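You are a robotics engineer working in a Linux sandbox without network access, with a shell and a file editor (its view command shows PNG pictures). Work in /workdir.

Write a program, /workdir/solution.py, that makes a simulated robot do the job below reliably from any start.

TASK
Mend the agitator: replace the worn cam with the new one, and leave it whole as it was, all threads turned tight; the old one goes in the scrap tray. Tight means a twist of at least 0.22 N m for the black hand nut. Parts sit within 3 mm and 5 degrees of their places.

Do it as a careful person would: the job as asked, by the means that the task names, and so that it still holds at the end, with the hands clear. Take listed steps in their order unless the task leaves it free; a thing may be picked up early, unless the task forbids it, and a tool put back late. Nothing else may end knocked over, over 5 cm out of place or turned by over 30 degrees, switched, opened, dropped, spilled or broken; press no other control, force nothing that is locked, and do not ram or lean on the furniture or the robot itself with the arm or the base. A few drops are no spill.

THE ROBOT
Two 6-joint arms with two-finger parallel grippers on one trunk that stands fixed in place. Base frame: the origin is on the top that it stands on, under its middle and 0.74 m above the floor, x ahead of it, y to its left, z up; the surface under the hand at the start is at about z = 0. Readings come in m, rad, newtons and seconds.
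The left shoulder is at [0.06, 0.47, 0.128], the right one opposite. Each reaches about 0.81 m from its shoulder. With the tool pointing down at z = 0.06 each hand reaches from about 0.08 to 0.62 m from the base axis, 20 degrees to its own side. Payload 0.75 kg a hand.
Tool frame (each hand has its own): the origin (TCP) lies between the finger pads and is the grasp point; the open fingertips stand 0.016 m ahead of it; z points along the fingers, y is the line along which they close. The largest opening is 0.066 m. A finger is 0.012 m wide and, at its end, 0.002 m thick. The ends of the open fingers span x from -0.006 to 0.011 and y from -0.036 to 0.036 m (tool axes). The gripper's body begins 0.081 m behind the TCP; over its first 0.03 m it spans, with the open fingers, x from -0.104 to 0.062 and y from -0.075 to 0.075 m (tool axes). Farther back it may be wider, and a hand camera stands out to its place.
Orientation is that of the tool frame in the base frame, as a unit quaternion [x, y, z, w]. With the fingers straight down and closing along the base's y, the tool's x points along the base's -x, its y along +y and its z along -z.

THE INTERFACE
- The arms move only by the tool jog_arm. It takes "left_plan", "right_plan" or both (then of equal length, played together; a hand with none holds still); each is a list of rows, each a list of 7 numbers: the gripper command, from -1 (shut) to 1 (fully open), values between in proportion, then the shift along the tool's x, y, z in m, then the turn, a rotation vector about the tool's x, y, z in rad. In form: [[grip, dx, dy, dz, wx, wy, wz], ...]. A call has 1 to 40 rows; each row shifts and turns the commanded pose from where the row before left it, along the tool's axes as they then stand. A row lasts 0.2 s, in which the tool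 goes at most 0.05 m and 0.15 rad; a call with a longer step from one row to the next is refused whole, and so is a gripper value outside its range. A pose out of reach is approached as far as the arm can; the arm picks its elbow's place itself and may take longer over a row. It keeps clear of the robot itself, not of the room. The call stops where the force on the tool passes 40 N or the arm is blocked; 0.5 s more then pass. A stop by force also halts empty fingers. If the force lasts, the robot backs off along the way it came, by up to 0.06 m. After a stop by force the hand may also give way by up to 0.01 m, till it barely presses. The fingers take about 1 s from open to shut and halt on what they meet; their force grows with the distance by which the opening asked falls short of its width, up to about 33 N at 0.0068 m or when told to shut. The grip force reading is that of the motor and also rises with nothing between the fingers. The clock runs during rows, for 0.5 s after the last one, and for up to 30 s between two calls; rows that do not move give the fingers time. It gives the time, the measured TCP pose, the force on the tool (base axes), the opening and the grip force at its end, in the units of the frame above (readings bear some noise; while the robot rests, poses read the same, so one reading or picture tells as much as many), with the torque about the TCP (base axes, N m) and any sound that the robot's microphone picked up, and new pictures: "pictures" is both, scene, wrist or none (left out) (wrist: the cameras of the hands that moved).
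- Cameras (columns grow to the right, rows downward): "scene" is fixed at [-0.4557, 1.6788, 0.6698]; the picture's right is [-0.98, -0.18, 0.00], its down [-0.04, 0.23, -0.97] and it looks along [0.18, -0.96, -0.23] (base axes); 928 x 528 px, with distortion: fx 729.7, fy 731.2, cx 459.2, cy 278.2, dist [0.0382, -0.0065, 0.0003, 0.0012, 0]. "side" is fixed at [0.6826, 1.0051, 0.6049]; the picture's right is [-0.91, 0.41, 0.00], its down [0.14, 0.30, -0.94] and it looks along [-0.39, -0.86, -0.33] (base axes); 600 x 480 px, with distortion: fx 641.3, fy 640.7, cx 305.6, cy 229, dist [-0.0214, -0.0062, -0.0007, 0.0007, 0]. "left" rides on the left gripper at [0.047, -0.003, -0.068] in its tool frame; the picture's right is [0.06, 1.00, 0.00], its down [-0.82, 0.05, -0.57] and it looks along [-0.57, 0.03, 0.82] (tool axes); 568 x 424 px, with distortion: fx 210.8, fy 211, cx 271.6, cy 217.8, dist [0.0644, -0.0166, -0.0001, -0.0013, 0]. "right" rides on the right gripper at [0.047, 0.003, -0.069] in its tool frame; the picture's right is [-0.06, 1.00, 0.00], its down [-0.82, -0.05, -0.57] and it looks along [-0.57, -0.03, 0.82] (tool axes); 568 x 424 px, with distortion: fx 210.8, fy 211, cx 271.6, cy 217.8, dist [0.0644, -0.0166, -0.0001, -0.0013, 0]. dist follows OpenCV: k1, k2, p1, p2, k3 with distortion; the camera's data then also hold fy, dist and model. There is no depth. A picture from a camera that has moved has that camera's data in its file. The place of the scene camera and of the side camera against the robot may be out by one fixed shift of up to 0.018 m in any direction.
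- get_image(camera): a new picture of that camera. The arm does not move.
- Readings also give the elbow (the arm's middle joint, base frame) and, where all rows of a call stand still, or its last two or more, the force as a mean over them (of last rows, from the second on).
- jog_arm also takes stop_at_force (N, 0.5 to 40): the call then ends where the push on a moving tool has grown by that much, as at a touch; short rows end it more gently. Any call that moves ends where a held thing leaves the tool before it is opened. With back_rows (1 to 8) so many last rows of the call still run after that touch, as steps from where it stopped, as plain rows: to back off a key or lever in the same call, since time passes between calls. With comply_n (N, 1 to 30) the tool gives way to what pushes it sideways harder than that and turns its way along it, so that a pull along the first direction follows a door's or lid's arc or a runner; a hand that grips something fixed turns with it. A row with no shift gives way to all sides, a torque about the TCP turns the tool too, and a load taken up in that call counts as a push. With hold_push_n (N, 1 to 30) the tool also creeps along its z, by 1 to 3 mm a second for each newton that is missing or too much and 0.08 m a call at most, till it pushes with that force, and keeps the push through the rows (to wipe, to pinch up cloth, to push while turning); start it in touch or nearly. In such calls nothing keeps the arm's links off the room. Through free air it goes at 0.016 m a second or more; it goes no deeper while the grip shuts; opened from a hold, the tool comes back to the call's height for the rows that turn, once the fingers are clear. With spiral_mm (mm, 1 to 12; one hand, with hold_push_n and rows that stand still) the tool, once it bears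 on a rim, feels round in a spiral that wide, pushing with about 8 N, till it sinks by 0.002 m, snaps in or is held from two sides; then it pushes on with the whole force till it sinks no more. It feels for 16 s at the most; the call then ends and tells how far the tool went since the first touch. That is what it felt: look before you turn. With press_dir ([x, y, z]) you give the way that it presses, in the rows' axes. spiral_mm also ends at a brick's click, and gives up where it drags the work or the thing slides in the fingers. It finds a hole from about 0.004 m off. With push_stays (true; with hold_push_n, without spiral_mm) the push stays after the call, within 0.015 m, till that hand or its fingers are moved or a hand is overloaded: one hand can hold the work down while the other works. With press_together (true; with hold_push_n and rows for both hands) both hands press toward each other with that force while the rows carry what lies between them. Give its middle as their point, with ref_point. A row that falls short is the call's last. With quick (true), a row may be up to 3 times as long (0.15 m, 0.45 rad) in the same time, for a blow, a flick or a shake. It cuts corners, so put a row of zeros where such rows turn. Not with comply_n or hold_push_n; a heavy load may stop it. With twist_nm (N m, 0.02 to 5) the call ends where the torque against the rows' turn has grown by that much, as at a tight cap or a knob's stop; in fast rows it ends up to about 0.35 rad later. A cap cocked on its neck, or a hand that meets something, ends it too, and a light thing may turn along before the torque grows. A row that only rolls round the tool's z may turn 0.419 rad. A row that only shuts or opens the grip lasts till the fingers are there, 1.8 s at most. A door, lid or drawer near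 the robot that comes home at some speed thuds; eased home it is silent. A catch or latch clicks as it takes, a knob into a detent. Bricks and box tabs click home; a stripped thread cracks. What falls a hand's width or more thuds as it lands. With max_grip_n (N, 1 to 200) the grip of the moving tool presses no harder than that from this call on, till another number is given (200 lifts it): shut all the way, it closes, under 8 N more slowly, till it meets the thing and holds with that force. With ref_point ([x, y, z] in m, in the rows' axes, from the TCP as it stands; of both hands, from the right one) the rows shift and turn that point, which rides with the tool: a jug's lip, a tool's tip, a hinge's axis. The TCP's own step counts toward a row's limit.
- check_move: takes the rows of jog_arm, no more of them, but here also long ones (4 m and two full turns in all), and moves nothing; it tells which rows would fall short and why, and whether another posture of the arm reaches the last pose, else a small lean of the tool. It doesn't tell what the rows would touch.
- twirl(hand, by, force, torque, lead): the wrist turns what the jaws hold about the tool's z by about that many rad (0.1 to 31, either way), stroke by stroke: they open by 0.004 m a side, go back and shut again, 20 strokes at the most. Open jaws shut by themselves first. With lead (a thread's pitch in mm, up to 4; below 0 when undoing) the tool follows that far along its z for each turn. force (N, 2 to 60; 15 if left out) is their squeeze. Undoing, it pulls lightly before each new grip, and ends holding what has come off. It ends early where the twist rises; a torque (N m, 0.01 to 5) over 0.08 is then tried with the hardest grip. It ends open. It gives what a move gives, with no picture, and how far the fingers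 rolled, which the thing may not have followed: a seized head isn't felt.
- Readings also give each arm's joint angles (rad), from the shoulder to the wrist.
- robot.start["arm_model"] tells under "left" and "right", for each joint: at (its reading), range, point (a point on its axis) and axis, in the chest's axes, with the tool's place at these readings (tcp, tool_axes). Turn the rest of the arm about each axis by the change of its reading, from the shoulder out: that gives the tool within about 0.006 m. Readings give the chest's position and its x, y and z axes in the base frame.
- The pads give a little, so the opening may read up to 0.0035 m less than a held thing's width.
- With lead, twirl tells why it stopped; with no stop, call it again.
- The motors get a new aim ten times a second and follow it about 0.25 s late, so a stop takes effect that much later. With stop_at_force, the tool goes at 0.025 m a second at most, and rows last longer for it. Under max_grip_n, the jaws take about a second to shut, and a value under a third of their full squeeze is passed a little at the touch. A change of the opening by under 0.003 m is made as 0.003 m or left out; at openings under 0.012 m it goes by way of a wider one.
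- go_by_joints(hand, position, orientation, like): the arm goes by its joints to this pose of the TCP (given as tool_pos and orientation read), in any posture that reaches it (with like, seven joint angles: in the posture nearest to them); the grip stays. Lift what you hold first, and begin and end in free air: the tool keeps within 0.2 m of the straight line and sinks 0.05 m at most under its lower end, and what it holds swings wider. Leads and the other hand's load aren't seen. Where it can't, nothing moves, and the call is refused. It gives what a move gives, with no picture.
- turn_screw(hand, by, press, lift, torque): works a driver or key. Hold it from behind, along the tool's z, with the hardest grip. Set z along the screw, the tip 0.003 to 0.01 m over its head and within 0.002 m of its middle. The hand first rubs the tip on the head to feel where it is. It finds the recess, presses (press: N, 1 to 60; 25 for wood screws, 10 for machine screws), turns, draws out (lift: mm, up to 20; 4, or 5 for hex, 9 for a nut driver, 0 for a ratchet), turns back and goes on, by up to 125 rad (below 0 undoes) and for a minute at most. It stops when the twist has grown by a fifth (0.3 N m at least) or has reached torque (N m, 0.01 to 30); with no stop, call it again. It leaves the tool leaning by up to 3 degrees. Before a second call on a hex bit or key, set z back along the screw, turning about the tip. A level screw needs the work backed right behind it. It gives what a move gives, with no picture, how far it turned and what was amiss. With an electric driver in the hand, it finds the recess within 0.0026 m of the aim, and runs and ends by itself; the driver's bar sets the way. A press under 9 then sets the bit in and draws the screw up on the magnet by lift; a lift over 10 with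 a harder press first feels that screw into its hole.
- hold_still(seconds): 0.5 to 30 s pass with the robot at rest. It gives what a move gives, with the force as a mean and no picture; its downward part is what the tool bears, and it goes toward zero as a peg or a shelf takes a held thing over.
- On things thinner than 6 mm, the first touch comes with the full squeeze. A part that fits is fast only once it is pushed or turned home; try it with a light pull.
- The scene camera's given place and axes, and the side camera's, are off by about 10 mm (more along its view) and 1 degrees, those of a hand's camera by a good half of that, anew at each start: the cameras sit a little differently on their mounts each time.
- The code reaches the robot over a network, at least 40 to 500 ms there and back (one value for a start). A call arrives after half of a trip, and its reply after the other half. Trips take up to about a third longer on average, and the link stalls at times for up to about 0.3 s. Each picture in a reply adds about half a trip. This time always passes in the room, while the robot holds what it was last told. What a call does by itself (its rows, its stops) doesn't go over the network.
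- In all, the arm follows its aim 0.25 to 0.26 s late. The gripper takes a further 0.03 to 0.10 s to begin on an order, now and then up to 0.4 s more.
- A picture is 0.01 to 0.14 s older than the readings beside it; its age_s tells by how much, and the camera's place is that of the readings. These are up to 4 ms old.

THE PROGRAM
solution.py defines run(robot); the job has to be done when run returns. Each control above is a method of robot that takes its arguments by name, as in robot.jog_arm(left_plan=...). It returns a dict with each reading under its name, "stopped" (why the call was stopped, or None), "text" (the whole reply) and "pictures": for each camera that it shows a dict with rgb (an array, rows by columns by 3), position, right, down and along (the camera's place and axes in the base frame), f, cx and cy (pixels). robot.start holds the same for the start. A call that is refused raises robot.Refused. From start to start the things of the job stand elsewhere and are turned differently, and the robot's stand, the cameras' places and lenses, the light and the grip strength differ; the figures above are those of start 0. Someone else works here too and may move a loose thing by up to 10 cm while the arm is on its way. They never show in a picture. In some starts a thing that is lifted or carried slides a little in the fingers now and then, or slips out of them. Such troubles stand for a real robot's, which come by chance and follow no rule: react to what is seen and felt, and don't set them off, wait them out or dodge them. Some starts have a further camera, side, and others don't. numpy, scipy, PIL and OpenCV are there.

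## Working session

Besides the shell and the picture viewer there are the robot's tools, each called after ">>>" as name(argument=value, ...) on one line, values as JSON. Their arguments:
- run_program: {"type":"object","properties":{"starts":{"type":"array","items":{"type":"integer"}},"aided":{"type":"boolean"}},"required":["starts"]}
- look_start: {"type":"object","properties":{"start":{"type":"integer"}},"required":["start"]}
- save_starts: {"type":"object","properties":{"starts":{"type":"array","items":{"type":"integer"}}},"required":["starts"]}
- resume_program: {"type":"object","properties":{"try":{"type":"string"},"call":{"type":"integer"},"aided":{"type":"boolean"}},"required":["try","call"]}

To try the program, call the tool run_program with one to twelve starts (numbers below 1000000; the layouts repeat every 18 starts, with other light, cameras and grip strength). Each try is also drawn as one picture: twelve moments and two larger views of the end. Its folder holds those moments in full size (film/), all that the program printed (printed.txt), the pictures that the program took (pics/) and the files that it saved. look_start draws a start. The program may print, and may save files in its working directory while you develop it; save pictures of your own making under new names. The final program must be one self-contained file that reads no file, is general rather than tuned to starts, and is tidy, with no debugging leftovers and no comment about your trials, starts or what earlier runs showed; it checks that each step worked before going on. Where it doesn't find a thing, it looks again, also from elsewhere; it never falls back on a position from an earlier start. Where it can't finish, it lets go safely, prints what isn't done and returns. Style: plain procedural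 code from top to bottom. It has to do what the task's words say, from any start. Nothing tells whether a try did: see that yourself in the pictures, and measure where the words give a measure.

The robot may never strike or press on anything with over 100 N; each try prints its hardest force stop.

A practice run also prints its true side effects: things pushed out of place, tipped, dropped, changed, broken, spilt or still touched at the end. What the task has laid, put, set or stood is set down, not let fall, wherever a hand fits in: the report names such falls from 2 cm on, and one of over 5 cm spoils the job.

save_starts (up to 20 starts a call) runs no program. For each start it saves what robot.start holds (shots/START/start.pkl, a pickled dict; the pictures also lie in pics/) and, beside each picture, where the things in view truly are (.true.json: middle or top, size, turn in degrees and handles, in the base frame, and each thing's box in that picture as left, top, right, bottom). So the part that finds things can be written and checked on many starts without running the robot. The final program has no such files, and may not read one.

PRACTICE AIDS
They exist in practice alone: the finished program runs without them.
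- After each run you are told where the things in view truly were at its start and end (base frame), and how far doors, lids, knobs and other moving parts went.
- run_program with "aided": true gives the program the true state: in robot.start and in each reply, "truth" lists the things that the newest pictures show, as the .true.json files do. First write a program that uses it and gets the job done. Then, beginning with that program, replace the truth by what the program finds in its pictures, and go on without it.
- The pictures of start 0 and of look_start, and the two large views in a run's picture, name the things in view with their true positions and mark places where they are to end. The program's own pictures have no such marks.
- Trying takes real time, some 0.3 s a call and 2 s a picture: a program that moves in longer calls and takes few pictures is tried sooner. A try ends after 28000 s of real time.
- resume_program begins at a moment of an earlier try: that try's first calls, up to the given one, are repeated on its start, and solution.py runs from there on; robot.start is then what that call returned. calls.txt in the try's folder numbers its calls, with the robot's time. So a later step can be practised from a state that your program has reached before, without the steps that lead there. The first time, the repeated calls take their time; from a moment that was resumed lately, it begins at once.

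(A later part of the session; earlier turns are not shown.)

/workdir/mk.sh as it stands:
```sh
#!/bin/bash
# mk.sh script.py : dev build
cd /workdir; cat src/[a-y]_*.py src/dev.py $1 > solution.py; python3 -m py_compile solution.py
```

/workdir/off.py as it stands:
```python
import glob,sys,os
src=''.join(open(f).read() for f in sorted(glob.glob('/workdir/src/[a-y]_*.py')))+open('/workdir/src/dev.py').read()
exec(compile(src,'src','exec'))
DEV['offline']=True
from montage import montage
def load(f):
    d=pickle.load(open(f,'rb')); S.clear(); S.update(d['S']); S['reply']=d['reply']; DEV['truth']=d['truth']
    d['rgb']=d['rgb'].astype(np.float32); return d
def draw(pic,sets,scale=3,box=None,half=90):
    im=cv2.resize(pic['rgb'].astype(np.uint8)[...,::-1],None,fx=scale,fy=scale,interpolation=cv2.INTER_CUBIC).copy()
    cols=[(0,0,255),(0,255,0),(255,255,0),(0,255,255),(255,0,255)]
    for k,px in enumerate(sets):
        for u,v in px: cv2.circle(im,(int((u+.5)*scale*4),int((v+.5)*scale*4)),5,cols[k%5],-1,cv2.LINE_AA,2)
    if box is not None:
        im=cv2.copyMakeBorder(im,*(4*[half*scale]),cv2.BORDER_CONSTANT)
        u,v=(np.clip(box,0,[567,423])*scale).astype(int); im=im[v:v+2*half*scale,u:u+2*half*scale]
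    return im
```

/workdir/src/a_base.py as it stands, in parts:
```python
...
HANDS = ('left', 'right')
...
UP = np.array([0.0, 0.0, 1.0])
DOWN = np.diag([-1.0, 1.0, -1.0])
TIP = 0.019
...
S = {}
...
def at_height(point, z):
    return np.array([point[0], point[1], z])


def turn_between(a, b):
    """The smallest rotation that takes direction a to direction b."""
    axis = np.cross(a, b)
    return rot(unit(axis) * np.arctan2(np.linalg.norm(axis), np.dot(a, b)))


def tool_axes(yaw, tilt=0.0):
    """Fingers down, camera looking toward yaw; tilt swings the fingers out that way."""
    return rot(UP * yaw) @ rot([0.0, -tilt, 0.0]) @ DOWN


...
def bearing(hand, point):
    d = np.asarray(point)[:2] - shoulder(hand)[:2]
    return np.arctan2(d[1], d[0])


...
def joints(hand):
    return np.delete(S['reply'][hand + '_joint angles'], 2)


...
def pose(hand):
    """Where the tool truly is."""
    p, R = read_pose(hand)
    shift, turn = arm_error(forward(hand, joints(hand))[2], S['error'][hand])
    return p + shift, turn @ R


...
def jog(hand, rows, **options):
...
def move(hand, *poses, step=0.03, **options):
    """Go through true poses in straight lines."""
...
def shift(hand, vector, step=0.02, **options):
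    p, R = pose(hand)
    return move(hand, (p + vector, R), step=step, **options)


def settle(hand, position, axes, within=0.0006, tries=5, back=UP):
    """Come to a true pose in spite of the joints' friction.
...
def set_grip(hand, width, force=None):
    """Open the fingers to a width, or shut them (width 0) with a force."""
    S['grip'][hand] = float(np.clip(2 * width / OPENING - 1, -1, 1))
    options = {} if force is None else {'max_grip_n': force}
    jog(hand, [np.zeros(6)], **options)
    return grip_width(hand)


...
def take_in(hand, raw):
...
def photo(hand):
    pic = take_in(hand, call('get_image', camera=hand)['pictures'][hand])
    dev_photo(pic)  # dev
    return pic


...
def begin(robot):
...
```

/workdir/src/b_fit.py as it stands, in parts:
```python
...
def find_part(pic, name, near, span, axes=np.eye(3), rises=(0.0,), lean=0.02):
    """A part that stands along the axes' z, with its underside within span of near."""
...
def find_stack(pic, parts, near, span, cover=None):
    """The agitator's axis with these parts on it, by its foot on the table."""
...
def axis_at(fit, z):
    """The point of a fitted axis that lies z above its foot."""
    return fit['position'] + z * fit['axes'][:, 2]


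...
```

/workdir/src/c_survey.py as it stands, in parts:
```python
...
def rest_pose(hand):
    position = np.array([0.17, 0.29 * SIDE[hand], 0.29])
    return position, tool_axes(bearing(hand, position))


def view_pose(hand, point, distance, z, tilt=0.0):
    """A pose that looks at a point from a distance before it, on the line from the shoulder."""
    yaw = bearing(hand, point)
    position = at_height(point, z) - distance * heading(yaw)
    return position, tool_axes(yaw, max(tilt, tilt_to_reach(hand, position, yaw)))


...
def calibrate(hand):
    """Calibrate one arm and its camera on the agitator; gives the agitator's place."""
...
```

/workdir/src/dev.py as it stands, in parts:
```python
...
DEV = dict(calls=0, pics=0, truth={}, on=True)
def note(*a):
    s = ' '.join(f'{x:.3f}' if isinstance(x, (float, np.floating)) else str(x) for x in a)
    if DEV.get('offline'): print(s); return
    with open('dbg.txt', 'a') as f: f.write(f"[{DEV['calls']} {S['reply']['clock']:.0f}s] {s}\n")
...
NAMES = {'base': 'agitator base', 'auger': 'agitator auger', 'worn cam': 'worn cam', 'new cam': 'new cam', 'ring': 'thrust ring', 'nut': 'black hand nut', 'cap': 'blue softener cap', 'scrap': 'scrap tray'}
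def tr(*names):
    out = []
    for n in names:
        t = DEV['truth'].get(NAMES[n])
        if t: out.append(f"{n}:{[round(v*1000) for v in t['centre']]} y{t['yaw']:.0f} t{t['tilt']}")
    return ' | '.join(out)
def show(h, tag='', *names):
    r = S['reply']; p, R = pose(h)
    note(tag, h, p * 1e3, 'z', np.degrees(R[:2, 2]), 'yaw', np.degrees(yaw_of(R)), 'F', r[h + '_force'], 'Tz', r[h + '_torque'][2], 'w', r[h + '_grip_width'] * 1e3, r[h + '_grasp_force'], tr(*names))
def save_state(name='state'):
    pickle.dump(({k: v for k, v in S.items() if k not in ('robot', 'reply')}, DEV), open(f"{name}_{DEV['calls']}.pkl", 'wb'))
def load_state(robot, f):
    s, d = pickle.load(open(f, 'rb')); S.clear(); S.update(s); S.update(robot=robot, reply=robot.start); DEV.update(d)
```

```bash
cd /workdir && d=$(ls -d runs/* | tail -1); echo $d; cut -d']' -f2- $d/dbg.txt | cut -c1-220
```

```text
runs/014_start0
 4 4.000 [0. 0. 0. 0. 0. 8.] [0. 0. 0.]
 4 8.000 [0. 0. 0. 0. 2. 8.] [0.44 0.05 0.03]
 4 12.000 [0. 0. 0. 0. 2. 8.] [0.44 0.05 0.03]
 4 16.000 [0. 0. 2. 0. 2. 8.] [0.5  0.05 0.63]
 4 20.000 [0. 0. 2. 0. 5. 8.] [1.29 0.19 0.68]
 4 24.000 [0. 0. 2. 0. 9. 8.] [1.83 0.21 0.61]
 4 20.000 [ 0.  0.  2.  0. 14.  8.] [2.73 0.31 0.46]
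 4 16.000 [ 0.  0.  0.  0. 16.  8.] [3.16 0.26 0.29]
 4 12.000 [ 0.  0.  2.  0. 11.  8.] [2.17 0.19 0.33]
 4 8.000 [0. 0. 0. 0. 9. 8.] [ 1.87 -0.02  0.42]
 4 4.000 [ 0.  0.  2.  2. -7. 10.] [-1.08  0.09  0.53]
 4 0.000 [ 0.  0.  2.  2. -7. 10.] [-1.19  0.13  0.72]
 4 -4.000 [ 0.  0.  2.  2. -5. 10.] [-0.64  0.15  0.65]
 4 -8.000 [  0.   0.   2.   2. -17.  10.] [-3.25  0.02  0.69]
 4 -12.000 [  1.   0.   2.   2. -16.  10.] [-3.15 -0.02  0.6 ]
 4 -16.000 [  1.   1.  -3.   2. -14.  10.] [-3.12  0.16 -0.21]
 4 -20.000 [  0.   0.  -1.   2. -19.  10.] [-4.16  0.21 -0.28]
 4 -24.000 [  1.   1.  -3.   0. -23.  12.] [-4.98 -0.03 -0.42]
 4 -20.000 [  1.   0.  -1.   0. -26.  12.] [-5.42  0.23 -0.47]
 4 -16.000 [  1.   0.  -1.   0. -24.  12.] [-5.29  0.29 -0.46]
 4 -12.000 [  1.   0.   4.   0. -26.  12.] [-4.9   0.31  1.27]
 4 -8.000 [  1.   0.   4.   0. -23.  14.] [-4.35  0.32  1.1 ]
 4 -4.000 [  1.   0.   4.   0. -23.  14.] [-4.35  0.32  1.1 ]
 4 0.000 [ 1.  1.  2.  4.  0. 14.] [0.04 0.65 0.97]
 3 5.000 [0. 0. 0. 0. 0. 0.] [0. 0. 0.]
 3 10.000 [ 0. -1.  0.  7. -9.  0.] [-1.64  1.36  0.02]
 3 15.000 [ 0. -1.  0.  7. -7.  0.] [-1.29  1.44  0.04]
 3 20.000 [ 0.  0. -3. 19.  0.  0.] [-0.35  4.06 -0.84]
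 3 25.000 [ 0. -1. -2. 19.  0.  0.] [-0.54  4.13 -0.75]
 3 30.000 [ 2. -1. -3. 22. -2.  0.] [-0.63  5.86 -1.05]
 3 25.000 [ 2. -1. -2. 22. -2.  0.] [-0.63  5.86 -1.05]
 3 20.000 [ 2. -1. -2. 19. -3.  0.] [-0.93  5.13 -0.73]
 3 15.000 [ 2.  0. -3. 17. -2.  0.] [-0.87  5.   -0.72]
 3 10.000 [ 2.  0. -3. 14.  0.  0.] [-0.64  4.17 -0.76]
 3 5.000 [ 2.  2. -5.  8.  2.  0.] [-0.6   3.08 -0.9 ]
 3 -0.000 [ 2.  2. -5. -4.  0.  0.] [-0.75  0.48 -0.48]
 3 -5.000 [ 2.  2. -5. -6.  0.  0.] [-0.78  0.38 -0.47]
 3 -10.000 [ 2.  2. -7. -6.  0.  0.] [-1.07  0.58 -1.2 ]
 3 -15.000 [  2.   2.  -7. -11.   0.   0.] [-0.87 -0.35 -1.34]
 3 -20.000 [  2.   2.  -7. -18.   0.  -2.] [-1.1  -1.87 -1.48]
 3 -25.000 [  2.   2.  -7. -23.   0.  -2.] [-1.12 -3.04 -1.32]
 3 -30.000 [  2.   2.  -7. -28.   0.  -2.] [-1.   -3.82 -1.17]
 3 -25.000 [  2.   2.  -7. -28.   0.  -2.] [-1.03 -3.92 -1.17]
 3 -20.000 [  2.   2.  -7. -25.  -2.  -2.] [-1.17 -3.12 -1.12]
 3 -15.000 [  2.   0.  -7. -20.  -7.  -2.] [-2.13 -2.55 -1.21]
 3 -10.000 [ 2.  2. -7. -9. -5.  0.] [-2.21 -0.17 -1.14]
 3 -5.000 [ 2.  2. -7. -9. -2.  0.] [-1.28  0.02 -1.19]
 3 -0.000 [ 2.  2. -7. -4. -2.  0.] [-1.59  0.67 -1.04]
 0 1.500 [0. 0. 0. 0. 0. 0.] [0. 0. 0.]
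 0 3.000 [ 0.  0.  0.  2. -3.  0.] [-0.33  0.55 -0.05]
 0 4.500 [ 0.  0.  0.  2. -3.  0.] [-0.33  0.55 -0.05]
 0 6.000 [ 0. -2.  2.  4. -7.  0.] [-1.15  0.64 -0.  ]
 0 7.500 [ 5. -2.  2.  4. -7.  0.] [-1.23  2.69 -0.23]
 0 9.000 [ 5. -2.  4.  4. -8.  0.] [-1.08  3.31  0.75]
 0 7.500 [ 5. -2.  4.  4. -8.  0.] [-1.08  3.31  0.75]
 0 6.000 [ 5. -2.  4.  4. -8.  0.] [-1.08  3.31  0.75]
 0 4.500 [ 7. -2.  4.  4. -5.  0.] [-0.32  3.34  0.69]
 0 3.000 [ 7.  0.  4.  4. -3.  0.] [-0.    3.33  0.71]
 0 1.500 [ 7.  0.  4.  4. -1.  0.] [0.12 3.39 0.72]
 0 0.000 [ 7.  0.  4.  4. -1.  0.] [0.12 3.39 0.72]
 0 -1.500 [ 7.  0.  4.  4. -1.  0.] [0.12 3.39 0.72]
 0 -3.000 [ 7.  0.  4.  4. -1.  0.] [0.12 3.39 0.72]
 0 -4.500 [ 2.  0.  4.  7. -3.  0.] [0.09 2.12 0.59]
 0 -6.000 [ 2.  0.  4.  7. -5.  0.] [-0.13  2.1   0.58]
 0 -7.500 [ 2.  0.  4.  2. -5.  0.] [-0.22  1.28  0.62]
 0 -9.000 [ 0.  0.  4.  2. -5.  0.] [-0.25  0.13  0.98]
 0 -7.500 [ 0.  0.  4.  2. -3.  0.] [-0.09 -0.04  0.9 ]
 0 -6.000 [ 0.  0.  4.  2. -3.  0.] [-0.05  0.05  0.9 ]
 0 -4.500 [ 0.  0.  4.  2. -3.  0.] [-0.05  0.05  0.9 ]
 0 -3.000 [ 0.  0.  4.  2. -3.  0.] [0.04 0.02 0.9 ]
 0 -1.500 [ 0. -2.  4.  5. -5.  0.] [-0.26  0.66  0.95]
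 0 -0.000 [ 0. -2.  4.  5. -5.  0.] [-0.26  0.66  0.95]
```

```bash
cd /workdir && cat > x_ins.py <<'E'
def roll(h,to,rise=0.0,step=0.41,**o):
    a=to-joints(h)[5]; n=int(np.ceil(abs(a)/step))
    return jog(h,[[0,0,-rise/n,0,0,a/n]]*n,**o)
def in_hand(h,pic,name,dz):
    p,R=pic['tool']; f=find_part(pic,name,p+dz*R[:,2],.012,R@DOWN,(-.006,0,.006),.1)
    S['off']=(f['position']-p)@R; S['ax']=f['axes'][:,2]@R; note('in hand',S['off']*1e3,np.degrees(S['ax'][:2]),f['share']); return f
def tool_for(point,up,R0):
    R=turn_between(R0@S['ax'],up)@R0; return point-R@S['off'],R
def trim(h,miss,down):
    p,R=pose(h); arm=S['off']+[0,0,0.2]
    m=R.T@miss; w=np.cross(arm,m)/(arm@arm); w[2]=0
    return np.r_[np.cross(w,[0,0,0.2])+R.T@(-down*UP),w]
def where(h):
    p,R=pose(h); return p+R@S['off'],R@S['ax']
def creep(h,line,z_end,step=0.004,trim_above=0.0,force=10,log=True):
    for k in range(30):
        x,a=where(h); miss=at_height(line(x[2])-x,0)
        if log: note('   creep z',x[2]*1e3,'miss',miss[:2]*1e3,'lean',np.degrees(a[:2]),'F',S['reply'][h+'_force'])
        if x[2]<z_end+0.001: return True
        r=jog(h,[trim(h,0.8*miss*(x[2]>trim_above),min(step,x[2]-z_end))],stop_at_force=force)
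        if r['stopped']: 
            x,a=where(h); note('   stopped z',x[2]*1e3,'miss',(line(x[2])-x)[:2]*1e3,'lean',np.degrees(a[:2])); return False
E
cat x_ins.py > e13.py; cat >> e13.py <<'E'
def run(robot):
    load_state(robot,'/workdir/runs/013_start0/state_161.pkl')
    h='right'; A=np.array([.219,-.032,0]); R0=tool_axes(bearing(h,A))
    for off in ((0,0),(0.002,0),(0,0.002),(-0.003,0),(0,-0.003)):
        pic=photo(h); f=in_hand(h,pic,'nut',.015); st=find_stack(pic,['worn cam','ring'],A,.015,f)
        note('OFFSET',off,axis_at(st,.192)*1e3,st['share'],tr('nut','base'))
        line=lambda z: axis_at(st,z)+[*off,0]
        move(h,tool_for(line(0.208),st['axes'][:,2],R0))
        creep(h,line,0.180,trim_above=0.193); photo(h); show(h,'end','nut','base')
        shift(h,0.045*UP,step=0.01)
E
./mk.sh e13.py
```

```text
(no output)
```

>>> resume_program(try="runs/013_start0", call=161, aided=true)

```text
start 0: the program ran to its end; ended at 226 s after 59 calls; force stops 0; side effects: agitator auger is still touched; agitator nut is still touched; picture: runs/015_start0/film.png
truly, at the start (base frame, m): agitator base middle [0.218, -0.028, 0.096], turned -53.0 degrees; agitator auger middle [0.218, -0.028, 0.09], turned -53.0 degrees; new cam middle [0.295, 0.285, 0.016], turned -90.0 degrees; thrust ring middle [0.218, -0.028, 0.153], turned -53.0 degrees; black hand nut middle [0.218, -0.028, 0.169], turned -53.0 degrees; blue softener cap middle [0.218, -0.028, 0.201], turned -53.0 degrees; worn cam middle [0.218, -0.028, 0.136], turned -53.0 degrees; scrap tray top [0.308, -0.278, 0.005], turned -115.0 degrees; scrap tray middle [0.308, -0.278, 0.015], turned -115.0 degrees; agitator leaflet middle [0.53, -0.021, 0.133], turned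 -95.0 degrees; spares tray middle [0.315, 0.24, 0.007], turned -90.0 degrees
truly, at the end (base frame, m): agitator base middle [0.219, -0.037, 0.096], turned -53.0 degrees; agitator auger middle [0.219, -0.036, 0.09], turned -53.0 degrees; new cam middle [0.295, 0.285, 0.016], turned -90.0 degrees; thrust ring middle [0.219, -0.036, 0.153], turned -53.0 degrees; black hand nut middle [0.217, -0.044, 0.224], turned 71.0 degrees; blue softener cap middle [0.099, -0.206, 0.02], turned -39.0 degrees; worn cam middle [0.219, -0.036, 0.136], turned -53.0 degrees; scrap tray top [0.308, -0.278, 0.005], turned -115.0 degrees; scrap tray middle [0.308, -0.278, 0.015], turned -115.0 degrees; agitator leaflet middle [0.53, -0.021, 0.133], turned -95.0 degrees; spares tray middle [0.315, 0.24, 0.007], turned -90.0 degrees
```

```bash
cd /workdir && d=$(ls -d runs/* | tail -1); echo $d; cut -d']' -f2- $d/dbg.txt | cut -c1-200
```

```text
runs/015_start0
 in hand [-4.67  0.08 14.9 ] [-0.59  0.28] 0.893
 OFFSET (0, 0) [219.03 -31.75 192.23] 0.705 nut:[223, -29, 230] y72 t3 | base:[220, -35, 96] y-53 t0
    creep z 201.235 miss [-0.99 -3.77] lean [0.05 0.38] F [4.2, 8.2, 1.7]
    creep z 199.369 miss [-0.37 -1.2 ] lean [0.11 0.69] F [4.3, 5.8, 2.3]
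    creep z 193.788 miss [0.19 0.24] lean [0.26 1.08] F [3.5, 8.2, 2.8]
    creep z 190.197 miss [0.49 1.2 ] lean [0.17 1.01] F [3.3, 7.8, 1.7]
    creep z 186.283 miss [0.22 1.1 ] lean [0.2  1.17] F [3.6, 7.3, 1.5]
    creep z 183.199 miss [0.32 0.82] lean [0.18 1.01] F [2.6, 7.3, 2.1]
    creep z 179.692 miss [0.24 0.69] lean [0.17 1.  ] F [3.3, 8.2, 2.8]
 end right [217.34 -36.74 194.63] z [-0.23 -0.35] yaw 69.621 F [3.3, 8.2, 2.8] Tz 0.000 w 31.400 32.300 nut:[220, -36, 190] y71 t3 | base:[220, -35, 96] y-53 t0
 in hand [-4.62  0.14 14.87] [-0.98 -0.22] 0.917
 OFFSET (0.002, 0) [219.   -32.92 192.21] 0.778 nut:[219, -39, 238] y71 t2 | base:[220, -35, 96] y-53 t0
    creep z 203.793 miss [ 0.09 -3.19] lean [0.06 0.02] F [2.8, 8.1, 1.6]
    creep z 200.800 miss [-0.13 -1.19] lean [-0.11  0.45] F [2.1, 7.7, 1.6]
    creep z 196.156 miss [ 0.41 -0.06] lean [-0.08  0.61] F [2.9, 8.5, 1.8]
    creep z 192.458 miss [0.65 0.62] lean [-0.08  0.61] F [1.9, 8.7, 2.1]
    creep z 191.645 miss [ 0.64 -0.04] lean [-0.19 -0.03] F [1.9, 6.6, 3.3]
    creep z 190.666 miss [ 1.04 -0.65] lean [-0.28 -0.09] F [1.1, 6.0, 2.3]
    creep z 185.964 miss [ 1.17 -0.57] lean [-0.28 -0.1 ] F [0.4, 6.6, 1.9]
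    creep z 181.045 miss [ 1.41 -0.57] lean [-0.18 -0.03] F [0.7, 5.7, 3.9]
    creep z 180.045 miss [ 0.91 -0.58] lean [-0.18 -0.03] F [1.2, 8.0, 4.7]
 end right [218.51 -36.87 194.83] z [0.72 0.87] yaw 69.803 F [1.2, 8.0, 4.7] Tz 0.040 w 31.400 33.200 nut:[221, -36, 190] y72 t1 | base:[220, -35, 96] y-53 t0
 in hand [-4.63  0.1  14.85] [-0.71  0.12] 0.905
 OFFSET (0, 0.002) [218.83 -32.69 192.29] 0.776 nut:[220, -40, 236] y72 t1 | base:[220, -35, 96] y-53 t0
    creep z 215.039 miss [-1.52 -2.83] lean [-0.79 -0.7 ] F [0.0, 1.7, 2.9]
    creep z 204.352 miss [ 0.52 -0.81] lean [-0.1  -0.08] F [1.8, 5.1, 2.5]
    creep z 201.115 miss [-0.77  0.01] lean [0.02 0.14] F [1.2, 5.1, 1.8]
    creep z 195.861 miss [-0.63  0.56] lean [0.08 0.46] F [0.6, 5.0, 1.3]
    creep z 192.372 miss [-0.42  0.3 ] lean [0.05 0.3 ] F [2.5, 4.3, 2.1]
    creep z 187.529 miss [-0.37  0.93] lean [0.18 0.52] F [1.9, 5.7, 1.8]
    creep z 183.128 miss [-0.76  0.71] lean [0.18 0.52] F [2.0, 5.2, 1.8]
    creep z 179.517 miss [-0.25  0.91] lean [0.11 0.61] F [1.3, 6.4, 1.7]
 end right [217.63 -35.93 194.36] z [0.02 0.09] yaw 69.757 F [1.3, 6.4, 1.7] Tz -0.040 w 31.400 33.100 nut:[221, -35, 189] y72 t2 | base:[220, -35, 96] y-53 t0
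 in hand [-4.69  0.09 14.95] [-1.02  0.12] 0.767
 OFFSET (-0.003, 0) [218.76 -32.92 192.37] 0.755 nut:[220, -37, 238] y71 t2 | base:[220, -35, 96] y-53 t0
    creep z 202.424 miss [-3.69 -2.29] lean [0.13 0.43] F [2.6, 8.6, 1.6]
    creep z 197.600 miss [-2.47 -0.42] lean [0.52 0.69] F [2.4, 7.3, 2.5]
    creep z 193.860 miss [-0.2  -0.12] lean [1.02 0.76] F [2.8, 6.5, 3.1]
    creep z 193.085 miss [ 0.51 -0.82] lean [0.99 0.03] F [4.6, 7.3, 4.8]
    creep z 191.623 miss [-1.05 -0.04] lean [ 0.83 -0.36] F [5.4, 9.5, 5.5]
    creep z 191.312 miss [-1.48 -0.08] lean [ 0.65 -0.9 ] F [3.2, 7.8, 5.5]
    creep z 188.286 miss [-1.95 -0.07] lean [ 0.34 -0.84] F [2.7, 5.3, 3.6]
    creep z 184.986 miss [-2.16  0.  ] lean [ 0.33 -0.85] F [2.6, 5.6, 3.4]
    creep z 180.784 miss [-2.21  0.18] lean [ 0.49 -0.88] F [2.2, 5.8, 2.8]
 end right [216.53 -37.93 195.59] z [-0.24  1.87] yaw 69.372 F [2.2, 5.8, 2.8] Tz -0.010 w 31.400 33.300 nut:[219, -37, 191] y71 t1 | base:[220, -35, 96] y-53 t0
 in hand [-4.72  0.1  14.97] [-0.88 -0.19] 0.871
 OFFSET (0, -0.003) [218.41 -33.15 192.16] 0.768 nut:[217, -41, 230] y71 t2 | base:[220, -36, 96] y-53 t0
    creep z 208.263 miss [-3.37 -2.42] lean [-0.25 -0.53] F [2.1, 4.3, 2.4]
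    creep z 203.732 miss [-2.28 -0.15] lean [0.04 0.23] F [1.7, 2.7, 1.9]
    creep z 197.899 miss [ 0.5  -0.16] lean [0.97 0.31] F [2.2, 5.9, 2.5]
    creep z 193.771 miss [0.39 0.14] lean [0.91 0.4 ] F [2.1, 5.7, 2.1]
    creep z 193.054 miss [0.39 0.12] lean [ 0.83 -0.07] F [2.9, 6.2, 5.7]
    creep z 193.016 miss [0.34 0.01] lean [ 0.58 -0.52] F [1.1, 5.2, 8.7]
    creep z 192.998 miss [ 0.35 -0.01] lean [ 0.5 -1. ] F [2.2, 3.6, 10.7]
    creep z 192.575 miss [0.39 0.08] lean [ 0.26 -1.45] F [1.2, 3.2, 13.3]
    creep z 189.780 miss [0.51 0.07] lean [ 0.26 -1.45] F [-0.1, 0.1, 12.0]
    creep z 183.603 miss [ 0.21 -4.11] lean [ 0.07 -2.14] F [2.4, 7.7, 6.7]
    creep z 180.114 miss [-0.19 -5.03] lean [ 0.07 -2.14] F [1.5, 7.9, 7.1]
 end right [216.99 -36.27 194.83] z [0.42 2.89] yaw 69.569 F [1.5, 7.9, 7.1] Tz -0.060 w 31.400 32.300 nut:[219, -37, 192] y71 t19 | base:[220, -36, 96] y-53 t0
```

```bash
cd /workdir && cat x_ins.py > e14.py; cat >> e14.py <<'E'
def run(robot):
    load_state(robot,'/workdir/runs/013_start0/state_161.pkl')
    h='right'; A=np.array([.219,-.032,0]); R0=tool_axes(bearing(h,A))
    pic=photo(h); f=in_hand(h,pic,'nut',.015); st=find_stack(pic,['worn cam','ring'],A,.015,f)
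    line=lambda z: axis_at(st,z)
    move(h,tool_for(line(0.21),st['axes'][:,2],R0))
    creep(h,line,0.160,trim_above=0.193,force=6); photo(h); show(h,'end','nut','base')
    set_grip(h,0.046); photo(h); show(h,'open','nut'); save_state()
    roll(h,-2.9)
    settle(h,line(0.188),pose(h)[1],within=0.001,tries=2)
    for k in range(9):
        set_grip(h,0,200); photo(h); show(h,'shut','nut')
        r=roll(h,2.9,-0.00115-(0.002 if k==0 else 0),step=0.3,twist_nm=0.15); photo(h); show(h,'turned','nut','base'); note(joints(h))
        if r['stopped']: break
        set_grip(h,0.046); roll(h,-2.9)
    save_state()
    for k in range(24):
        jog(h,[[0,0,0,0,0,0.04]]); photo(h); note(joints(h)[5],S['reply'][h+'_torque'],tr('nut','base','auger'))
E
./mk.sh e14.py
```

```text
(no output)
```

>>> resume_program(try="runs/013_start0", call=161, aided=true)

```text
start 0: the program ran to its end; ended at 248 s after 89 calls; force stops 1, the hardest at 41 N; side effects: agitator auger is still touched; thrust ring is still touched; agitator nut is still touched; picture: runs/016_start0/film.png
truly, at the start (base frame, m): agitator base middle [0.218, -0.028, 0.096], turned -53.0 degrees; agitator auger middle [0.218, -0.028, 0.09], turned -53.0 degrees; new cam middle [0.295, 0.285, 0.016], turned -90.0 degrees; thrust ring middle [0.218, -0.028, 0.153], turned -53.0 degrees; black hand nut middle [0.218, -0.028, 0.169], turned -53.0 degrees; blue softener cap middle [0.218, -0.028, 0.201], turned -53.0 degrees; worn cam middle [0.218, -0.028, 0.136], turned -53.0 degrees; scrap tray top [0.308, -0.278, 0.005], turned -115.0 degrees; scrap tray middle [0.308, -0.278, 0.015], turned -115.0 degrees; agitator leaflet middle [0.53, -0.021, 0.133], turned -95.0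 degrees; spares tray middle [0.315, 0.24, 0.007], turned -90.0 degrees
truly, at the end (base frame, m): agitator base middle [0.22, -0.035, 0.096], turned -52.0 degrees; agitator auger middle [0.22, -0.035, 0.09], turned -53.0 degrees; new cam middle [0.295, 0.285, 0.016], turned -90.0 degrees; thrust ring middle [0.22, -0.035, 0.153], turned -40.0 degrees; black hand nut middle [0.22, -0.035, 0.175], turned -60.0 degrees; blue softener cap middle [0.099, -0.206, 0.02], turned -39.0 degrees; worn cam middle [0.22, -0.036, 0.136], turned -33.0 degrees; scrap tray top [0.308, -0.278, 0.005], turned -115.0 degrees; scrap tray middle [0.308, -0.278, 0.015], turned -115.0 degrees; agitator leaflet middle [0.53, -0.021, 0.133], turned -95.0 degrees; spares tray middle [0.315, 0.24, 0.007], turned -90.0 degrees
```

```bash
cd /workdir && d=$(ls -d runs/* | tail -1); echo $d; cut -d']' -f2- $d/dbg.txt | cut -c1-220; ls $d/state*
```

```text
runs/016_start0
 in hand [-3.28  0.2  14.57] [ 0.02 -1.24] 0.917
    creep z 203.605 miss [-0.72 -4.87] lean [0.3  0.29] F [3.1, 8.4, 2.7]
    creep z 200.051 miss [-0.4  -0.21] lean [0.26 0.96] F [3.5, 7.5, 1.8]
    creep z 195.992 miss [-0.01  0.4 ] lean [0.13 1.14] F [3.3, 8.6, 2.5]
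    creep z 191.981 miss [0.03 0.67] lean [0.24 1.21] F [3.1, 7.7, 2.9]
    creep z 188.280 miss [0.24 0.73] lean [0.14 1.14] F [3.7, 7.4, 1.6]
    creep z 183.982 miss [0.06 0.59] lean [0.15 1.14] F [3.9, 7.7, 1.2]
    creep z 179.867 miss [0.11 0.77] lean [0.25 1.2 ] F [3.7, 8.2, 1.4]
    creep z 176.896 miss [-0.1   0.29] lean [0.13 0.98] F [2.4, 8.8, 1.8]
    creep z 173.295 miss [0.11 0.05] lean [0.13 0.98] F [3.0, 9.0, 1.9]
    creep z 169.906 miss [0.02 0.08] lean [0.11 0.82] F [2.2, 8.3, 1.8]
    creep z 166.757 miss [0.35 0.1 ] lean [0.15 0.57] F [4.6, 8.9, 2.8]
    creep z 166.822 miss [0.31 0.17] lean [-0.03  0.02] F [3.0, 9.3, 5.7]
    creep z 166.793 miss [0.28 0.14] lean [-0.21 -0.52] F [2.4, 6.7, 8.9]
    creep z 166.822 miss [0.25 0.09] lean [-0.33 -0.74] F [1.1, 6.0, 10.9]
    creep z 166.779 miss [0.23 0.09] lean [-0.48 -1.12] F [1.3, 4.7, 13.2]
    creep z 166.829 miss [0.19 0.11] lean [-0.63 -1.51] F [0.7, 2.5, 15.7]
    creep z 166.722 miss [ 0.44 -0.05] lean [-0.83 -2.21] F [2.4, 4.0, 16.5]
    creep z 166.757 miss [ 0.44 -0.07] lean [-0.86 -2.37] F [0.6, 0.9, 20.2]
    creep z 166.621 miss [ 0.38 -0.07] lean [-1.1  -2.81] F [-0.6, 0.5, 23.1]
    creep z 165.165 miss [ 0.22 -0.17] lean [-1.25 -3.19] F [-0.4, 0.4, 27.4]
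    creep z 165.032 miss [ 0.29 -0.15] lean [-1.41 -3.57] F [0.6, -0.2, 29.9]
    creep z 165.013 miss [ 0.24 -0.27] lean [-1.59 -4.11] F [0.4, 0.0, 35.0]
    creep z 165.051 miss [ 0.23 -0.24] lean [-1.64 -4.43] F [0.8, -1.2, 39.2]
    >> jog_arm {'stop_at_force': 6} ['stopped in row 1 (right hand): the force on the tool passed its limit at 41 N (the readings are from after the stop); the commanded pose is now the measured one']
    stopped z 164.896 miss [ 0.41 -0.61] lean [-1.7  -4.75]
 end right [217.06 -35.33 179.12] z [2.85 4.29] yaw 69.165 F [0.0, -2.2, -2.0] Tz 0.030 w 31.500 33.500 nut:[220, -35, 177] y72 t0 | base:[220, -35, 96] y-53 t0
 open right [219.19 -37.09 179.31] z [2.81 3.97] yaw 68.926 F [-0.6, -1.8, -0.3] Tz 0.000 w 46.500 0.100 nut:[220, -35, 177] y72 t0
 shut right [219.93 -30.96 186.72] z [2.88 4.05] yaw -124.523 F [1.0, 2.7, 6.1] Tz -0.030 w 32.300 32.900 nut:[220, -35, 177] y73 t0
 turned right [217.22 -28.88 182.49] z [2.95 4.61] yaw -95.170 F [0.9, 4.9, 4.7] Tz 0.050 w 31.400 33.100 nut:[219, -37, 176] y101 t0 | base:[219, -37, 96] y-51 t0
 [ 1.24  0.33  1.29 -0.08  1.46  2.89]
 shut right [218.25 -31.91 179.2 ] z [2.79 3.75] yaw -124.182 F [-1.3, 0.4, -0.7] Tz -0.130 w 32.000 33.500 nut:[219, -36, 176] y101 t0
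    >> jog_arm {'twist_nm': 0.15} ['stopped in row 7 (right hand): the torque grew by the amount asked; the commanded pose is now the measured one']
 turned right [219.88 -35.76 179.17] z [2.73 2.82] yaw 131.480 F [-0.8, -1.7, -3.1] Tz -0.190 w 32.000 33.400 nut:[219, -36, 175] y-5 t0 | base:[219, -36, 96] y-51 t0
 [ 1.23  0.33  1.3  -0.08  1.49 -1.07]
 -1.056 [-0.14, -0.01, 0.11] nut:[219, -36, 175] y-6 t0 | base:[219, -36, 96] y-51 t0 | auger:[219, -36, 90] y-53 t0
 -1.012 [-0.16, 0.02, 0.16] nut:[219, -36, 175] y-8 t0 | base:[219, -36, 96] y-51 t0 | auger:[219, -36, 90] y-53 t0
 -0.970 [-0.06, -0.16, 0.19] nut:[220, -36, 175] y-11 t0 | base:[219, -36, 96] y-51 t0 | auger:[219, -36, 90] y-53 t0
 -0.935 [0.01, -0.22, 0.13] nut:[220, -36, 175] y-13 t0 | base:[219, -36, 96] y-51 t0 | auger:[219, -36, 90] y-53 t0
 -0.888 [-0.08, -0.07, 0.15] nut:[220, -36, 175] y-15 t0 | base:[220, -36, 96] y-51 t0 | auger:[219, -36, 90] y-53 t0
 -0.855 [0.02, -0.24, 0.16] nut:[220, -36, 175] y-17 t0 | base:[220, -36, 96] y-51 t0 | auger:[219, -36, 90] y-53 t0
 -0.808 [0.01, -0.3, 0.13] nut:[220, -36, 175] y-20 t0 | base:[220, -36, 96] y-51 t0 | auger:[219, -36, 90] y-53 t0
 -0.768 [-0.04, -0.15, 0.13] nut:[220, -36, 175] y-22 t0 | base:[220, -36, 96] y-51 t0 | auger:[219, -36, 90] y-53 t0
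 -0.733 [-0.02, -0.22, 0.11] nut:[220, -36, 175] y-25 t0 | base:[220, -36, 96] y-51 t0 | auger:[219, -36, 90] y-53 t0
 -0.693 [-0.05, -0.35, 0.1] nut:[220, -36, 175] y-27 t0 | base:[220, -36, 96] y-51 t0 | auger:[219, -36, 90] y-53 t0
 -0.648 [-0.1, -0.11, 0.15] nut:[220, -36, 175] y-30 t0 | base:[220, -36, 96] y-51 t0 | auger:[219, -36, 90] y-53 t0
 -0.616 [-0.12, -0.3, 0.1] nut:[220, -36, 175] y-31 t0 | base:[220, -36, 96] y-51 t0 | auger:[219, -36, 90] y-53 t0
 -0.569 [-0.2, -0.13, 0.11] nut:[220, -36, 175] y-34 t0 | base:[220, -36, 96] y-51 t0 | auger:[219, -35, 90] y-53 t0
 -0.532 [-0.02, -0.17, 0.12] nut:[220, -36, 175] y-37 t0 | base:[220, -36, 96] y-51 t0 | auger:[219, -35, 90] y-53 t0
 -0.496 [-0.17, -0.36, 0.1] nut:[220, -36, 175] y-39 t0 | base:[220, -36, 96] y-51 t0 | auger:[220, -35, 90] y-53 t0
 -0.447 [-0.24, -0.22, 0.11] nut:[220, -36, 175] y-41 t0 | base:[220, -36, 96] y-51 t0 | auger:[220, -35, 90] y-53 t0
 -0.410 [-0.28, -0.16, 0.12] nut:[220, -35, 175] y-44 t0 | base:[220, -35, 96] y-52 t0 | auger:[220, -35, 90] y-53 t0
 -0.374 [-0.08, -0.39, 0.14] nut:[220, -35, 175] y-46 t0 | base:[220, -35, 96] y-52 t0 | auger:[220, -35, 90] y-53 t0
 -0.325 [-0.09, -0.15, 0.11] nut:[220, -35, 175] y-49 t0 | base:[220, -35, 96] y-52 t0 | auger:[220, -35, 90] y-53 t0
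 -0.291 [-0.21, -0.26, 0.11] nut:[220, -35, 175] y-50 t0 | base:[220, -35, 96] y-52 t0 | auger:[220, -35, 90] y-53 t0
 -0.253 [-0.27, -0.36, 0.14] nut:[220, -35, 175] y-53 t0 | base:[220, -35, 96] y-52 t0 | auger:[220, -35, 90] y-53 t0
 -0.206 [-0.18, -0.1, 0.08] nut:[220, -35, 175] y-56 t0 | base:[220, -35, 96] y-52 t0 | auger:[220, -35, 90] y-53 t0
 -0.173 [-0.14, -0.39, 0.18] nut:[220, -35, 175] y-58 t0 | base:[220, -35, 96] y-52 t0 | auger:[220, -35, 90] y-53 t0
 -0.129 [-0.11, -0.4, 0.12] nut:[220, -35, 175] y-60 t0 | base:[220, -35, 96] y-52 t0 | auger:[220, -35, 90] y-53 t0
runs/016_start0/state_189.pkl
runs/016_start0/state_202.pkl
```

```bash
cd /workdir
cat > e15.py <<'E'
def run(robot):
    begin(robot)
    S['open pics']={h:[take_in(h,robot.start['pictures'][h])] for h in HANDS}
    for h in HANDS: move(h,rest_pose(h))
    for h in HANDS:
        A=calibrate(h); note('AGITATOR',h,A*1e3,tr('base'))
        move(h,view_pose(h,A,0.17,0.27),rest_pose(h)); photo(h); note('rest',h,DEV['pics'])
        T=np.array(DEV['truth'][NAMES['new cam' if h=='left' else 'scrap']]['centre'])
        for d,z,t in ((0.03,0.2,0),(0.02,0.11,0),(0.0,0.075,0),(0.02,0.075,25)):
            move(h,view_pose(h,T,d,z,np.radians(t))); photo(h)
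        move(h,view_pose(h,T,0.03,0.2),rest_pose(h))
E
./mk.sh e15.py
```

```text
(no output)
```

>>> run_program(starts=[3,4,5,11,13,7], aided=true)

```text
start 3: the program crashed; ended at 26 s after 19 calls; force stops 0; side effects: none; picture: runs/017_start3/film.png
truly, at the start (base frame, m): agitator base middle [0.257, -0.001, 0.096], turned -78.0 degrees; agitator auger middle [0.257, -0.001, 0.09], turned -78.0 degrees; new cam middle [0.295, 0.285, 0.016], turned -90.0 degrees; thrust ring middle [0.257, -0.001, 0.153], turned -78.0 degrees; black hand nut middle [0.257, -0.001, 0.169], turned -78.0 degrees; blue softener cap middle [0.257, -0.001, 0.201], turned -78.0 degrees; worn cam middle [0.257, -0.001, 0.136], turned -78.0 degrees; scrap tray top [0.311, -0.236, 0.005], turned -82.0 degrees; spares tray middle [0.315, 0.24, 0.007], turned -90.0 degrees; scrap tray middle [0.311, -0.236, 0.015], turned -82.0 degrees; agitator leaflet middle [0.543, -0.047, 0.133], turned -91.0 degrees
truly, at the end (base frame, m): agitator base middle [0.257, -0.001, 0.096], turned -78.0 degrees; agitator auger middle [0.257, -0.001, 0.09], turned -78.0 degrees; new cam middle [0.295, 0.285, 0.016], turned -90.0 degrees; thrust ring middle [0.257, -0.001, 0.153], turned -78.0 degrees; black hand nut middle [0.257, -0.001, 0.169], turned -78.0 degrees; blue softener cap middle [0.257, -0.001, 0.201], turned -78.0 degrees; worn cam middle [0.257, -0.001, 0.136], turned -78.0 degrees; scrap tray top [0.311, -0.236, 0.005], turned -82.0 degrees; scrap tray middle [0.311, -0.236, 0.015], turned -82.0 degrees; spares tray middle [0.315, 0.24, 0.007], turned -90.0 degrees
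Traceback (most recent call last):
  File "solution.py", line 802, in run
    A=calibrate(h); note('AGITATOR',h,A*1e3,tr('base'))
                                      ~^~~~
TypeError: unsupported operand type(s) for *: 'NoneType' and 'float'

start 4: the program ran to its end; ended at 57 s after 44 calls; force stops 0; side effects: none; picture: runs/017_start4/film.png
truly, at the start (base frame, m): agitator base middle [0.185, -0.09, 0.096], turned -91.0 degrees; agitator auger middle [0.185, -0.09, 0.09], turned -91.0 degrees; new cam middle [0.245, 0.235, 0.016], turned -90.0 degrees; thrust ring middle [0.185, -0.09, 0.153], turned -91.0 degrees; black hand nut middle [0.185, -0.09, 0.169], turned -91.0 degrees; blue softener cap middle [0.185, -0.09, 0.201], turned -91.0 degrees; worn cam middle [0.185, -0.09, 0.136], turned -91.0 degrees; scrap tray top [0.243, -0.326, 0.005], turned -91.0 degrees; scrap tray middle [0.243, -0.326, 0.015], turned -91.0 degrees; agitator leaflet middle [0.477, -0.068, 0.133], turned -87.0 degrees; spares tray middle [0.265, 0.19, 0.007], turned -90.0 degrees
truly, at the end (base frame, m): agitator base middle [0.185, -0.09, 0.096], turned -91.0 degrees; agitator auger middle [0.185, -0.09, 0.09], turned -91.0 degrees; new cam middle [0.245, 0.235, 0.016], turned -90.0 degrees; thrust ring middle [0.185, -0.09, 0.153], turned -91.0 degrees; black hand nut middle [0.185, -0.09, 0.169], turned -91.0 degrees; blue softener cap middle [0.185, -0.09, 0.201], turned -91.0 degrees; worn cam middle [0.185, -0.09, 0.136], turned -91.0 degrees; scrap tray top [0.243, -0.326, 0.005], turned -91.0 degrees; scrap tray middle [0.243, -0.326, 0.015], turned -91.0 degrees; spares tray middle [0.265, 0.19, 0.007], turned -90.0 degrees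; agitator leaflet middle [0.477, -0.068, 0.133], turned -87.0 degrees

start 5: the program ran to its end; ended at 54 s after 44 calls; force stops 0; side effects: none; picture: runs/017_start5/film.png
truly, at the start (base frame, m): agitator base middle [0.18, -0.115, 0.096], turned -80.0 degrees; agitator auger middle [0.18, -0.115, 0.09], turned -80.0 degrees; new cam middle [0.245, 0.235, 0.016], turned -90.0 degrees; thrust ring middle [0.18, -0.115, 0.153], turned -80.0 degrees; black hand nut middle [0.18, -0.115, 0.169], turned -80.0 degrees; blue softener cap middle [0.18, -0.115, 0.201], turned -80.0 degrees; worn cam middle [0.18, -0.115, 0.136], turned -80.0 degrees; scrap tray top [0.263, -0.328, 0.005], turned -93.0 degrees; scrap tray middle [0.263, -0.328, 0.015], turned -93.0 degrees; spares tray middle [0.265, 0.19, 0.007], turned -90.0 degrees; agitator leaflet middle [0.479, -0.036, 0.133], turned -95.0 degrees
truly, at the end (base frame, m): agitator base middle [0.18, -0.115, 0.096], turned -80.0 degrees; agitator auger middle [0.18, -0.115, 0.09], turned -80.0 degrees; new cam middle [0.245, 0.235, 0.016], turned -90.0 degrees; thrust ring middle [0.18, -0.115, 0.153], turned -80.0 degrees; black hand nut middle [0.18, -0.115, 0.169], turned -80.0 degrees; blue softener cap middle [0.18, -0.115, 0.201], turned -80.0 degrees; worn cam middle [0.18, -0.115, 0.136], turned -80.0 degrees; scrap tray top [0.263, -0.328, 0.005], turned -93.0 degrees; scrap tray middle [0.263, -0.328, 0.015], turned -93.0 degrees; spares tray middle [0.265, 0.19, 0.007], turned -90.0 degrees; agitator leaflet middle [0.479, -0.036, 0.133], turned -95.0 degrees

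start 11: the program ran to its end; ended at 51 s after 44 calls; force stops 0; side effects: none; picture: runs/017_start11/film.png
truly, at the start (base frame, m): agitator base middle [0.204, -0.049, 0.096], turned -84.0 degrees; agitator auger middle [0.204, -0.049, 0.09], turned -84.0 degrees; new cam middle [0.195, 0.285, 0.016], turned -90.0 degrees; thrust ring middle [0.204, -0.049, 0.153], turned -84.0 degrees; black hand nut middle [0.204, -0.049, 0.169], turned -84.0 degrees; blue softener cap middle [0.204, -0.049, 0.201], turned -84.0 degrees; worn cam middle [0.204, -0.049, 0.136], turned -84.0 degrees; scrap tray top [0.215, -0.27, 0.005], turned -76.0 degrees; agitator leaflet middle [0.415, -0.05, 0.133], turned -90.0 degrees; scrap tray middle [0.215, -0.27, 0.015], turned -76.0 degrees; spares tray middle [0.215, 0.24, 0.007], turned -90.0 degrees
truly, at the end (base frame, m): agitator base middle [0.204, -0.049, 0.096], turned -84.0 degrees; agitator auger middle [0.204, -0.049, 0.09], turned -84.0 degrees; new cam middle [0.195, 0.285, 0.016], turned -90.0 degrees; thrust ring middle [0.204, -0.049, 0.153], turned -84.0 degrees; black hand nut middle [0.204, -0.049, 0.169], turned -84.0 degrees; blue softener cap middle [0.204, -0.049, 0.201], turned -84.0 degrees; worn cam middle [0.204, -0.049, 0.136], turned -84.0 degrees; scrap tray top [0.215, -0.27, 0.005], turned -76.0 degrees; scrap tray middle [0.215, -0.27, 0.015], turned -76.0 degrees; spares tray middle [0.215, 0.24, 0.007], turned -90.0 degrees; agitator leaflet middle [0.415, -0.05, 0.133], turned -90.0 degrees

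start 13: the program ran to its end; ended at 45 s after 44 calls; force stops 0; side effects: none; picture: runs/017_start13/film.png
truly, at the start (base frame, m): agitator base middle [0.26, 0.025, 0.096], turned -89.0 degrees; agitator auger middle [0.26, 0.025, 0.09], turned -89.0 degrees; new cam middle [0.245, 0.335, 0.016], turned -90.0 degrees; thrust ring middle [0.26, 0.025, 0.153], turned -89.0 degrees; black hand nut middle [0.26, 0.025, 0.169], turned -89.0 degrees; blue softener cap middle [0.26, 0.025, 0.201], turned -89.0 degrees; worn cam middle [0.26, 0.025, 0.136], turned -89.0 degrees; scrap tray top [0.245, -0.17, 0.005], turned -110.0 degrees; agitator leaflet middle [0.485, 0.007, 0.133], turned -88.0 degrees; scrap tray middle [0.245, -0.17, 0.015], turned -110.0 degrees; spares tray middle [0.265, 0.29, 0.007], turned -90.0 degrees
truly, at the end (base frame, m): agitator base middle [0.26, 0.025, 0.096], turned -89.0 degrees; agitator auger middle [0.26, 0.025, 0.09], turned -89.0 degrees; new cam middle [0.245, 0.335, 0.016], turned -90.0 degrees; thrust ring middle [0.26, 0.025, 0.153], turned -89.0 degrees; black hand nut middle [0.26, 0.025, 0.169], turned -89.0 degrees; blue softener cap middle [0.26, 0.025, 0.201], turned -89.0 degrees; worn cam middle [0.26, 0.025, 0.136], turned -89.0 degrees; scrap tray top [0.245, -0.17, 0.005], turned -110.0 degrees; spares tray middle [0.265, 0.29, 0.007], turned -90.0 degrees; scrap tray middle [0.245, -0.17, 0.015], turned -110.0 degrees

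start 7: the program ran to its end; ended at 47 s after 44 calls; force stops 0; side effects: none; picture: runs/017_start7/film.png
truly, at the start (base frame, m): agitator base middle [0.173, 0.008, 0.096], turned -80.0 degrees; agitator auger middle [0.173, 0.008, 0.09], turned -80.0 degrees; new cam middle [0.195, 0.285, 0.016], turned -90.0 degrees; thrust ring middle [0.173, 0.008, 0.153], turned -80.0 degrees; black hand nut middle [0.173, 0.008, 0.169], turned -80.0 degrees; blue softener cap middle [0.173, 0.008, 0.201], turned -80.0 degrees; worn cam middle [0.173, 0.008, 0.136], turned -80.0 degrees; scrap tray top [0.199, -0.243, 0.005], turned -108.0 degrees; agitator leaflet middle [0.439, -0.041, 0.133], turned -88.0 degrees; spares tray middle [0.215, 0.24, 0.007], turned -90.0 degrees; scrap tray middle [0.199, -0.243, 0.015], turned -108.0 degrees
truly, at the end (base frame, m): agitator base middle [0.173, 0.008, 0.096], turned -80.0 degrees; agitator auger middle [0.173, 0.008, 0.09], turned -80.0 degrees; new cam middle [0.195, 0.285, 0.016], turned -90.0 degrees; thrust ring middle [0.173, 0.008, 0.153], turned -80.0 degrees; black hand nut middle [0.173, 0.008, 0.169], turned -80.0 degrees; blue softener cap middle [0.173, 0.008, 0.201], turned -80.0 degrees; worn cam middle [0.173, 0.008, 0.136], turned -80.0 degrees; scrap tray top [0.199, -0.243, 0.005], turned -108.0 degrees; scrap tray middle [0.199, -0.243, 0.015], turned -108.0 degrees; spares tray middle [0.215, 0.24, 0.007], turned -90.0 degrees; agitator leaflet middle [0.439, -0.041, 0.133], turned -88.0 degrees
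```

```bash
cd /workdir && for d in runs/017*; do echo $d; grep -B1 AGITATOR $d/dbg.txt | grep -v '^--' | cut -d']' -f2- | cut -c1-200; grep -e rest -e '>>' $d/dbg.txt | cut -c1-200; done
```

```text
runs/017_start11
 arm left [ 0.   -1.31  1.43 -2.23  1.12  0.71] [-0.02 -0.04] at [203.51 -43.72] worst 0.637
 AGITATOR left [203.51 -43.72   0.  ] base:[204, -49, 96] y-84 t0
 arm right [ 0.   -0.19 -0.48 -1.76  1.34 -0.89] [ 0.03 -0.04] at [204.72 -50.47] worst 0.354
 AGITATOR right [204.72 -50.47   0.  ] base:[204, -49, 96] y-84 t0
[14 18s] rest left 6
[35 41s] rest right 16
runs/017_start13
 arm left [ 0.   -0.5   0.82  0.21 -3.19 -2.51] [-0.01 -0.01] at [269.44  25.93] worst 0.393
 AGITATOR left [269.44  25.93   0.  ] base:[260, 25, 96] y-89 t0
 arm right [-0.   -0.89  0.19  0.29  1.52  1.89] [-0.01 -0.02] at [254.84  24.39] worst 0.790
 AGITATOR right [254.84  24.39   0.  ] base:[260, 25, 96] y-89 t0
[14 15s] rest left 6
[35 36s] rest right 16
runs/017_start3
runs/017_start4
 arm left [ 0.   -0.73  1.08 -2.12  0.05 -0.99] [-0.03  0.  ] at [191.22 -82.9 ] worst 0.323
 AGITATOR left [191.22 -82.9    0.  ] base:[185, -90, 96] y-91 t0
 arm right [ 0.    0.22 -1.06 -1.93  0.74 -2.45] [ 0.02 -0.04] at [188.79 -90.02] worst 0.449
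 AGITATOR right [188.79 -90.02   0.  ] base:[185, -90, 96] y-91 t0
[14 20s] rest left 6
[35 45s] rest right 16
runs/017_start5
 arm left [ 0.   -1.04  1.35  0.91 -2.2  -0.79] [-0.02  0.  ] at [ 182.64 -114.01] worst 0.244
 AGITATOR left [ 182.64 -114.01    0.  ] base:[180, -115, 96] y-80 t0
 arm right [ 0.    0.18 -1.64  2.04  1.21 -2.42] [ 0.03 -0.04] at [ 176.11 -109.23] worst 0.729
 AGITATOR right [ 176.11 -109.23    0.  ] base:[180, -115, 96] y-80 t0
[14 20s] rest left 6
[35 43s] rest right 16
runs/017_start7
 arm left [-0.   -0.53 -0.4   0.57  0.26  0.3 ] [-0.02 -0.09] at [172.21   5.01] worst 1.024
 AGITATOR left [172.21   5.01   0.  ] base:[173, 8, 96] y-80 t0
 arm right [-0.   -0.57  0.39 -2.02  0.32  0.56] [-0.01 -0.03] at [177.5    3.85] worst 0.382
 AGITATOR right [177.5    3.85   0.  ] base:[173, 8, 96] y-80 t0
[14 16s] rest left 6
[35 38s] rest right 16
```

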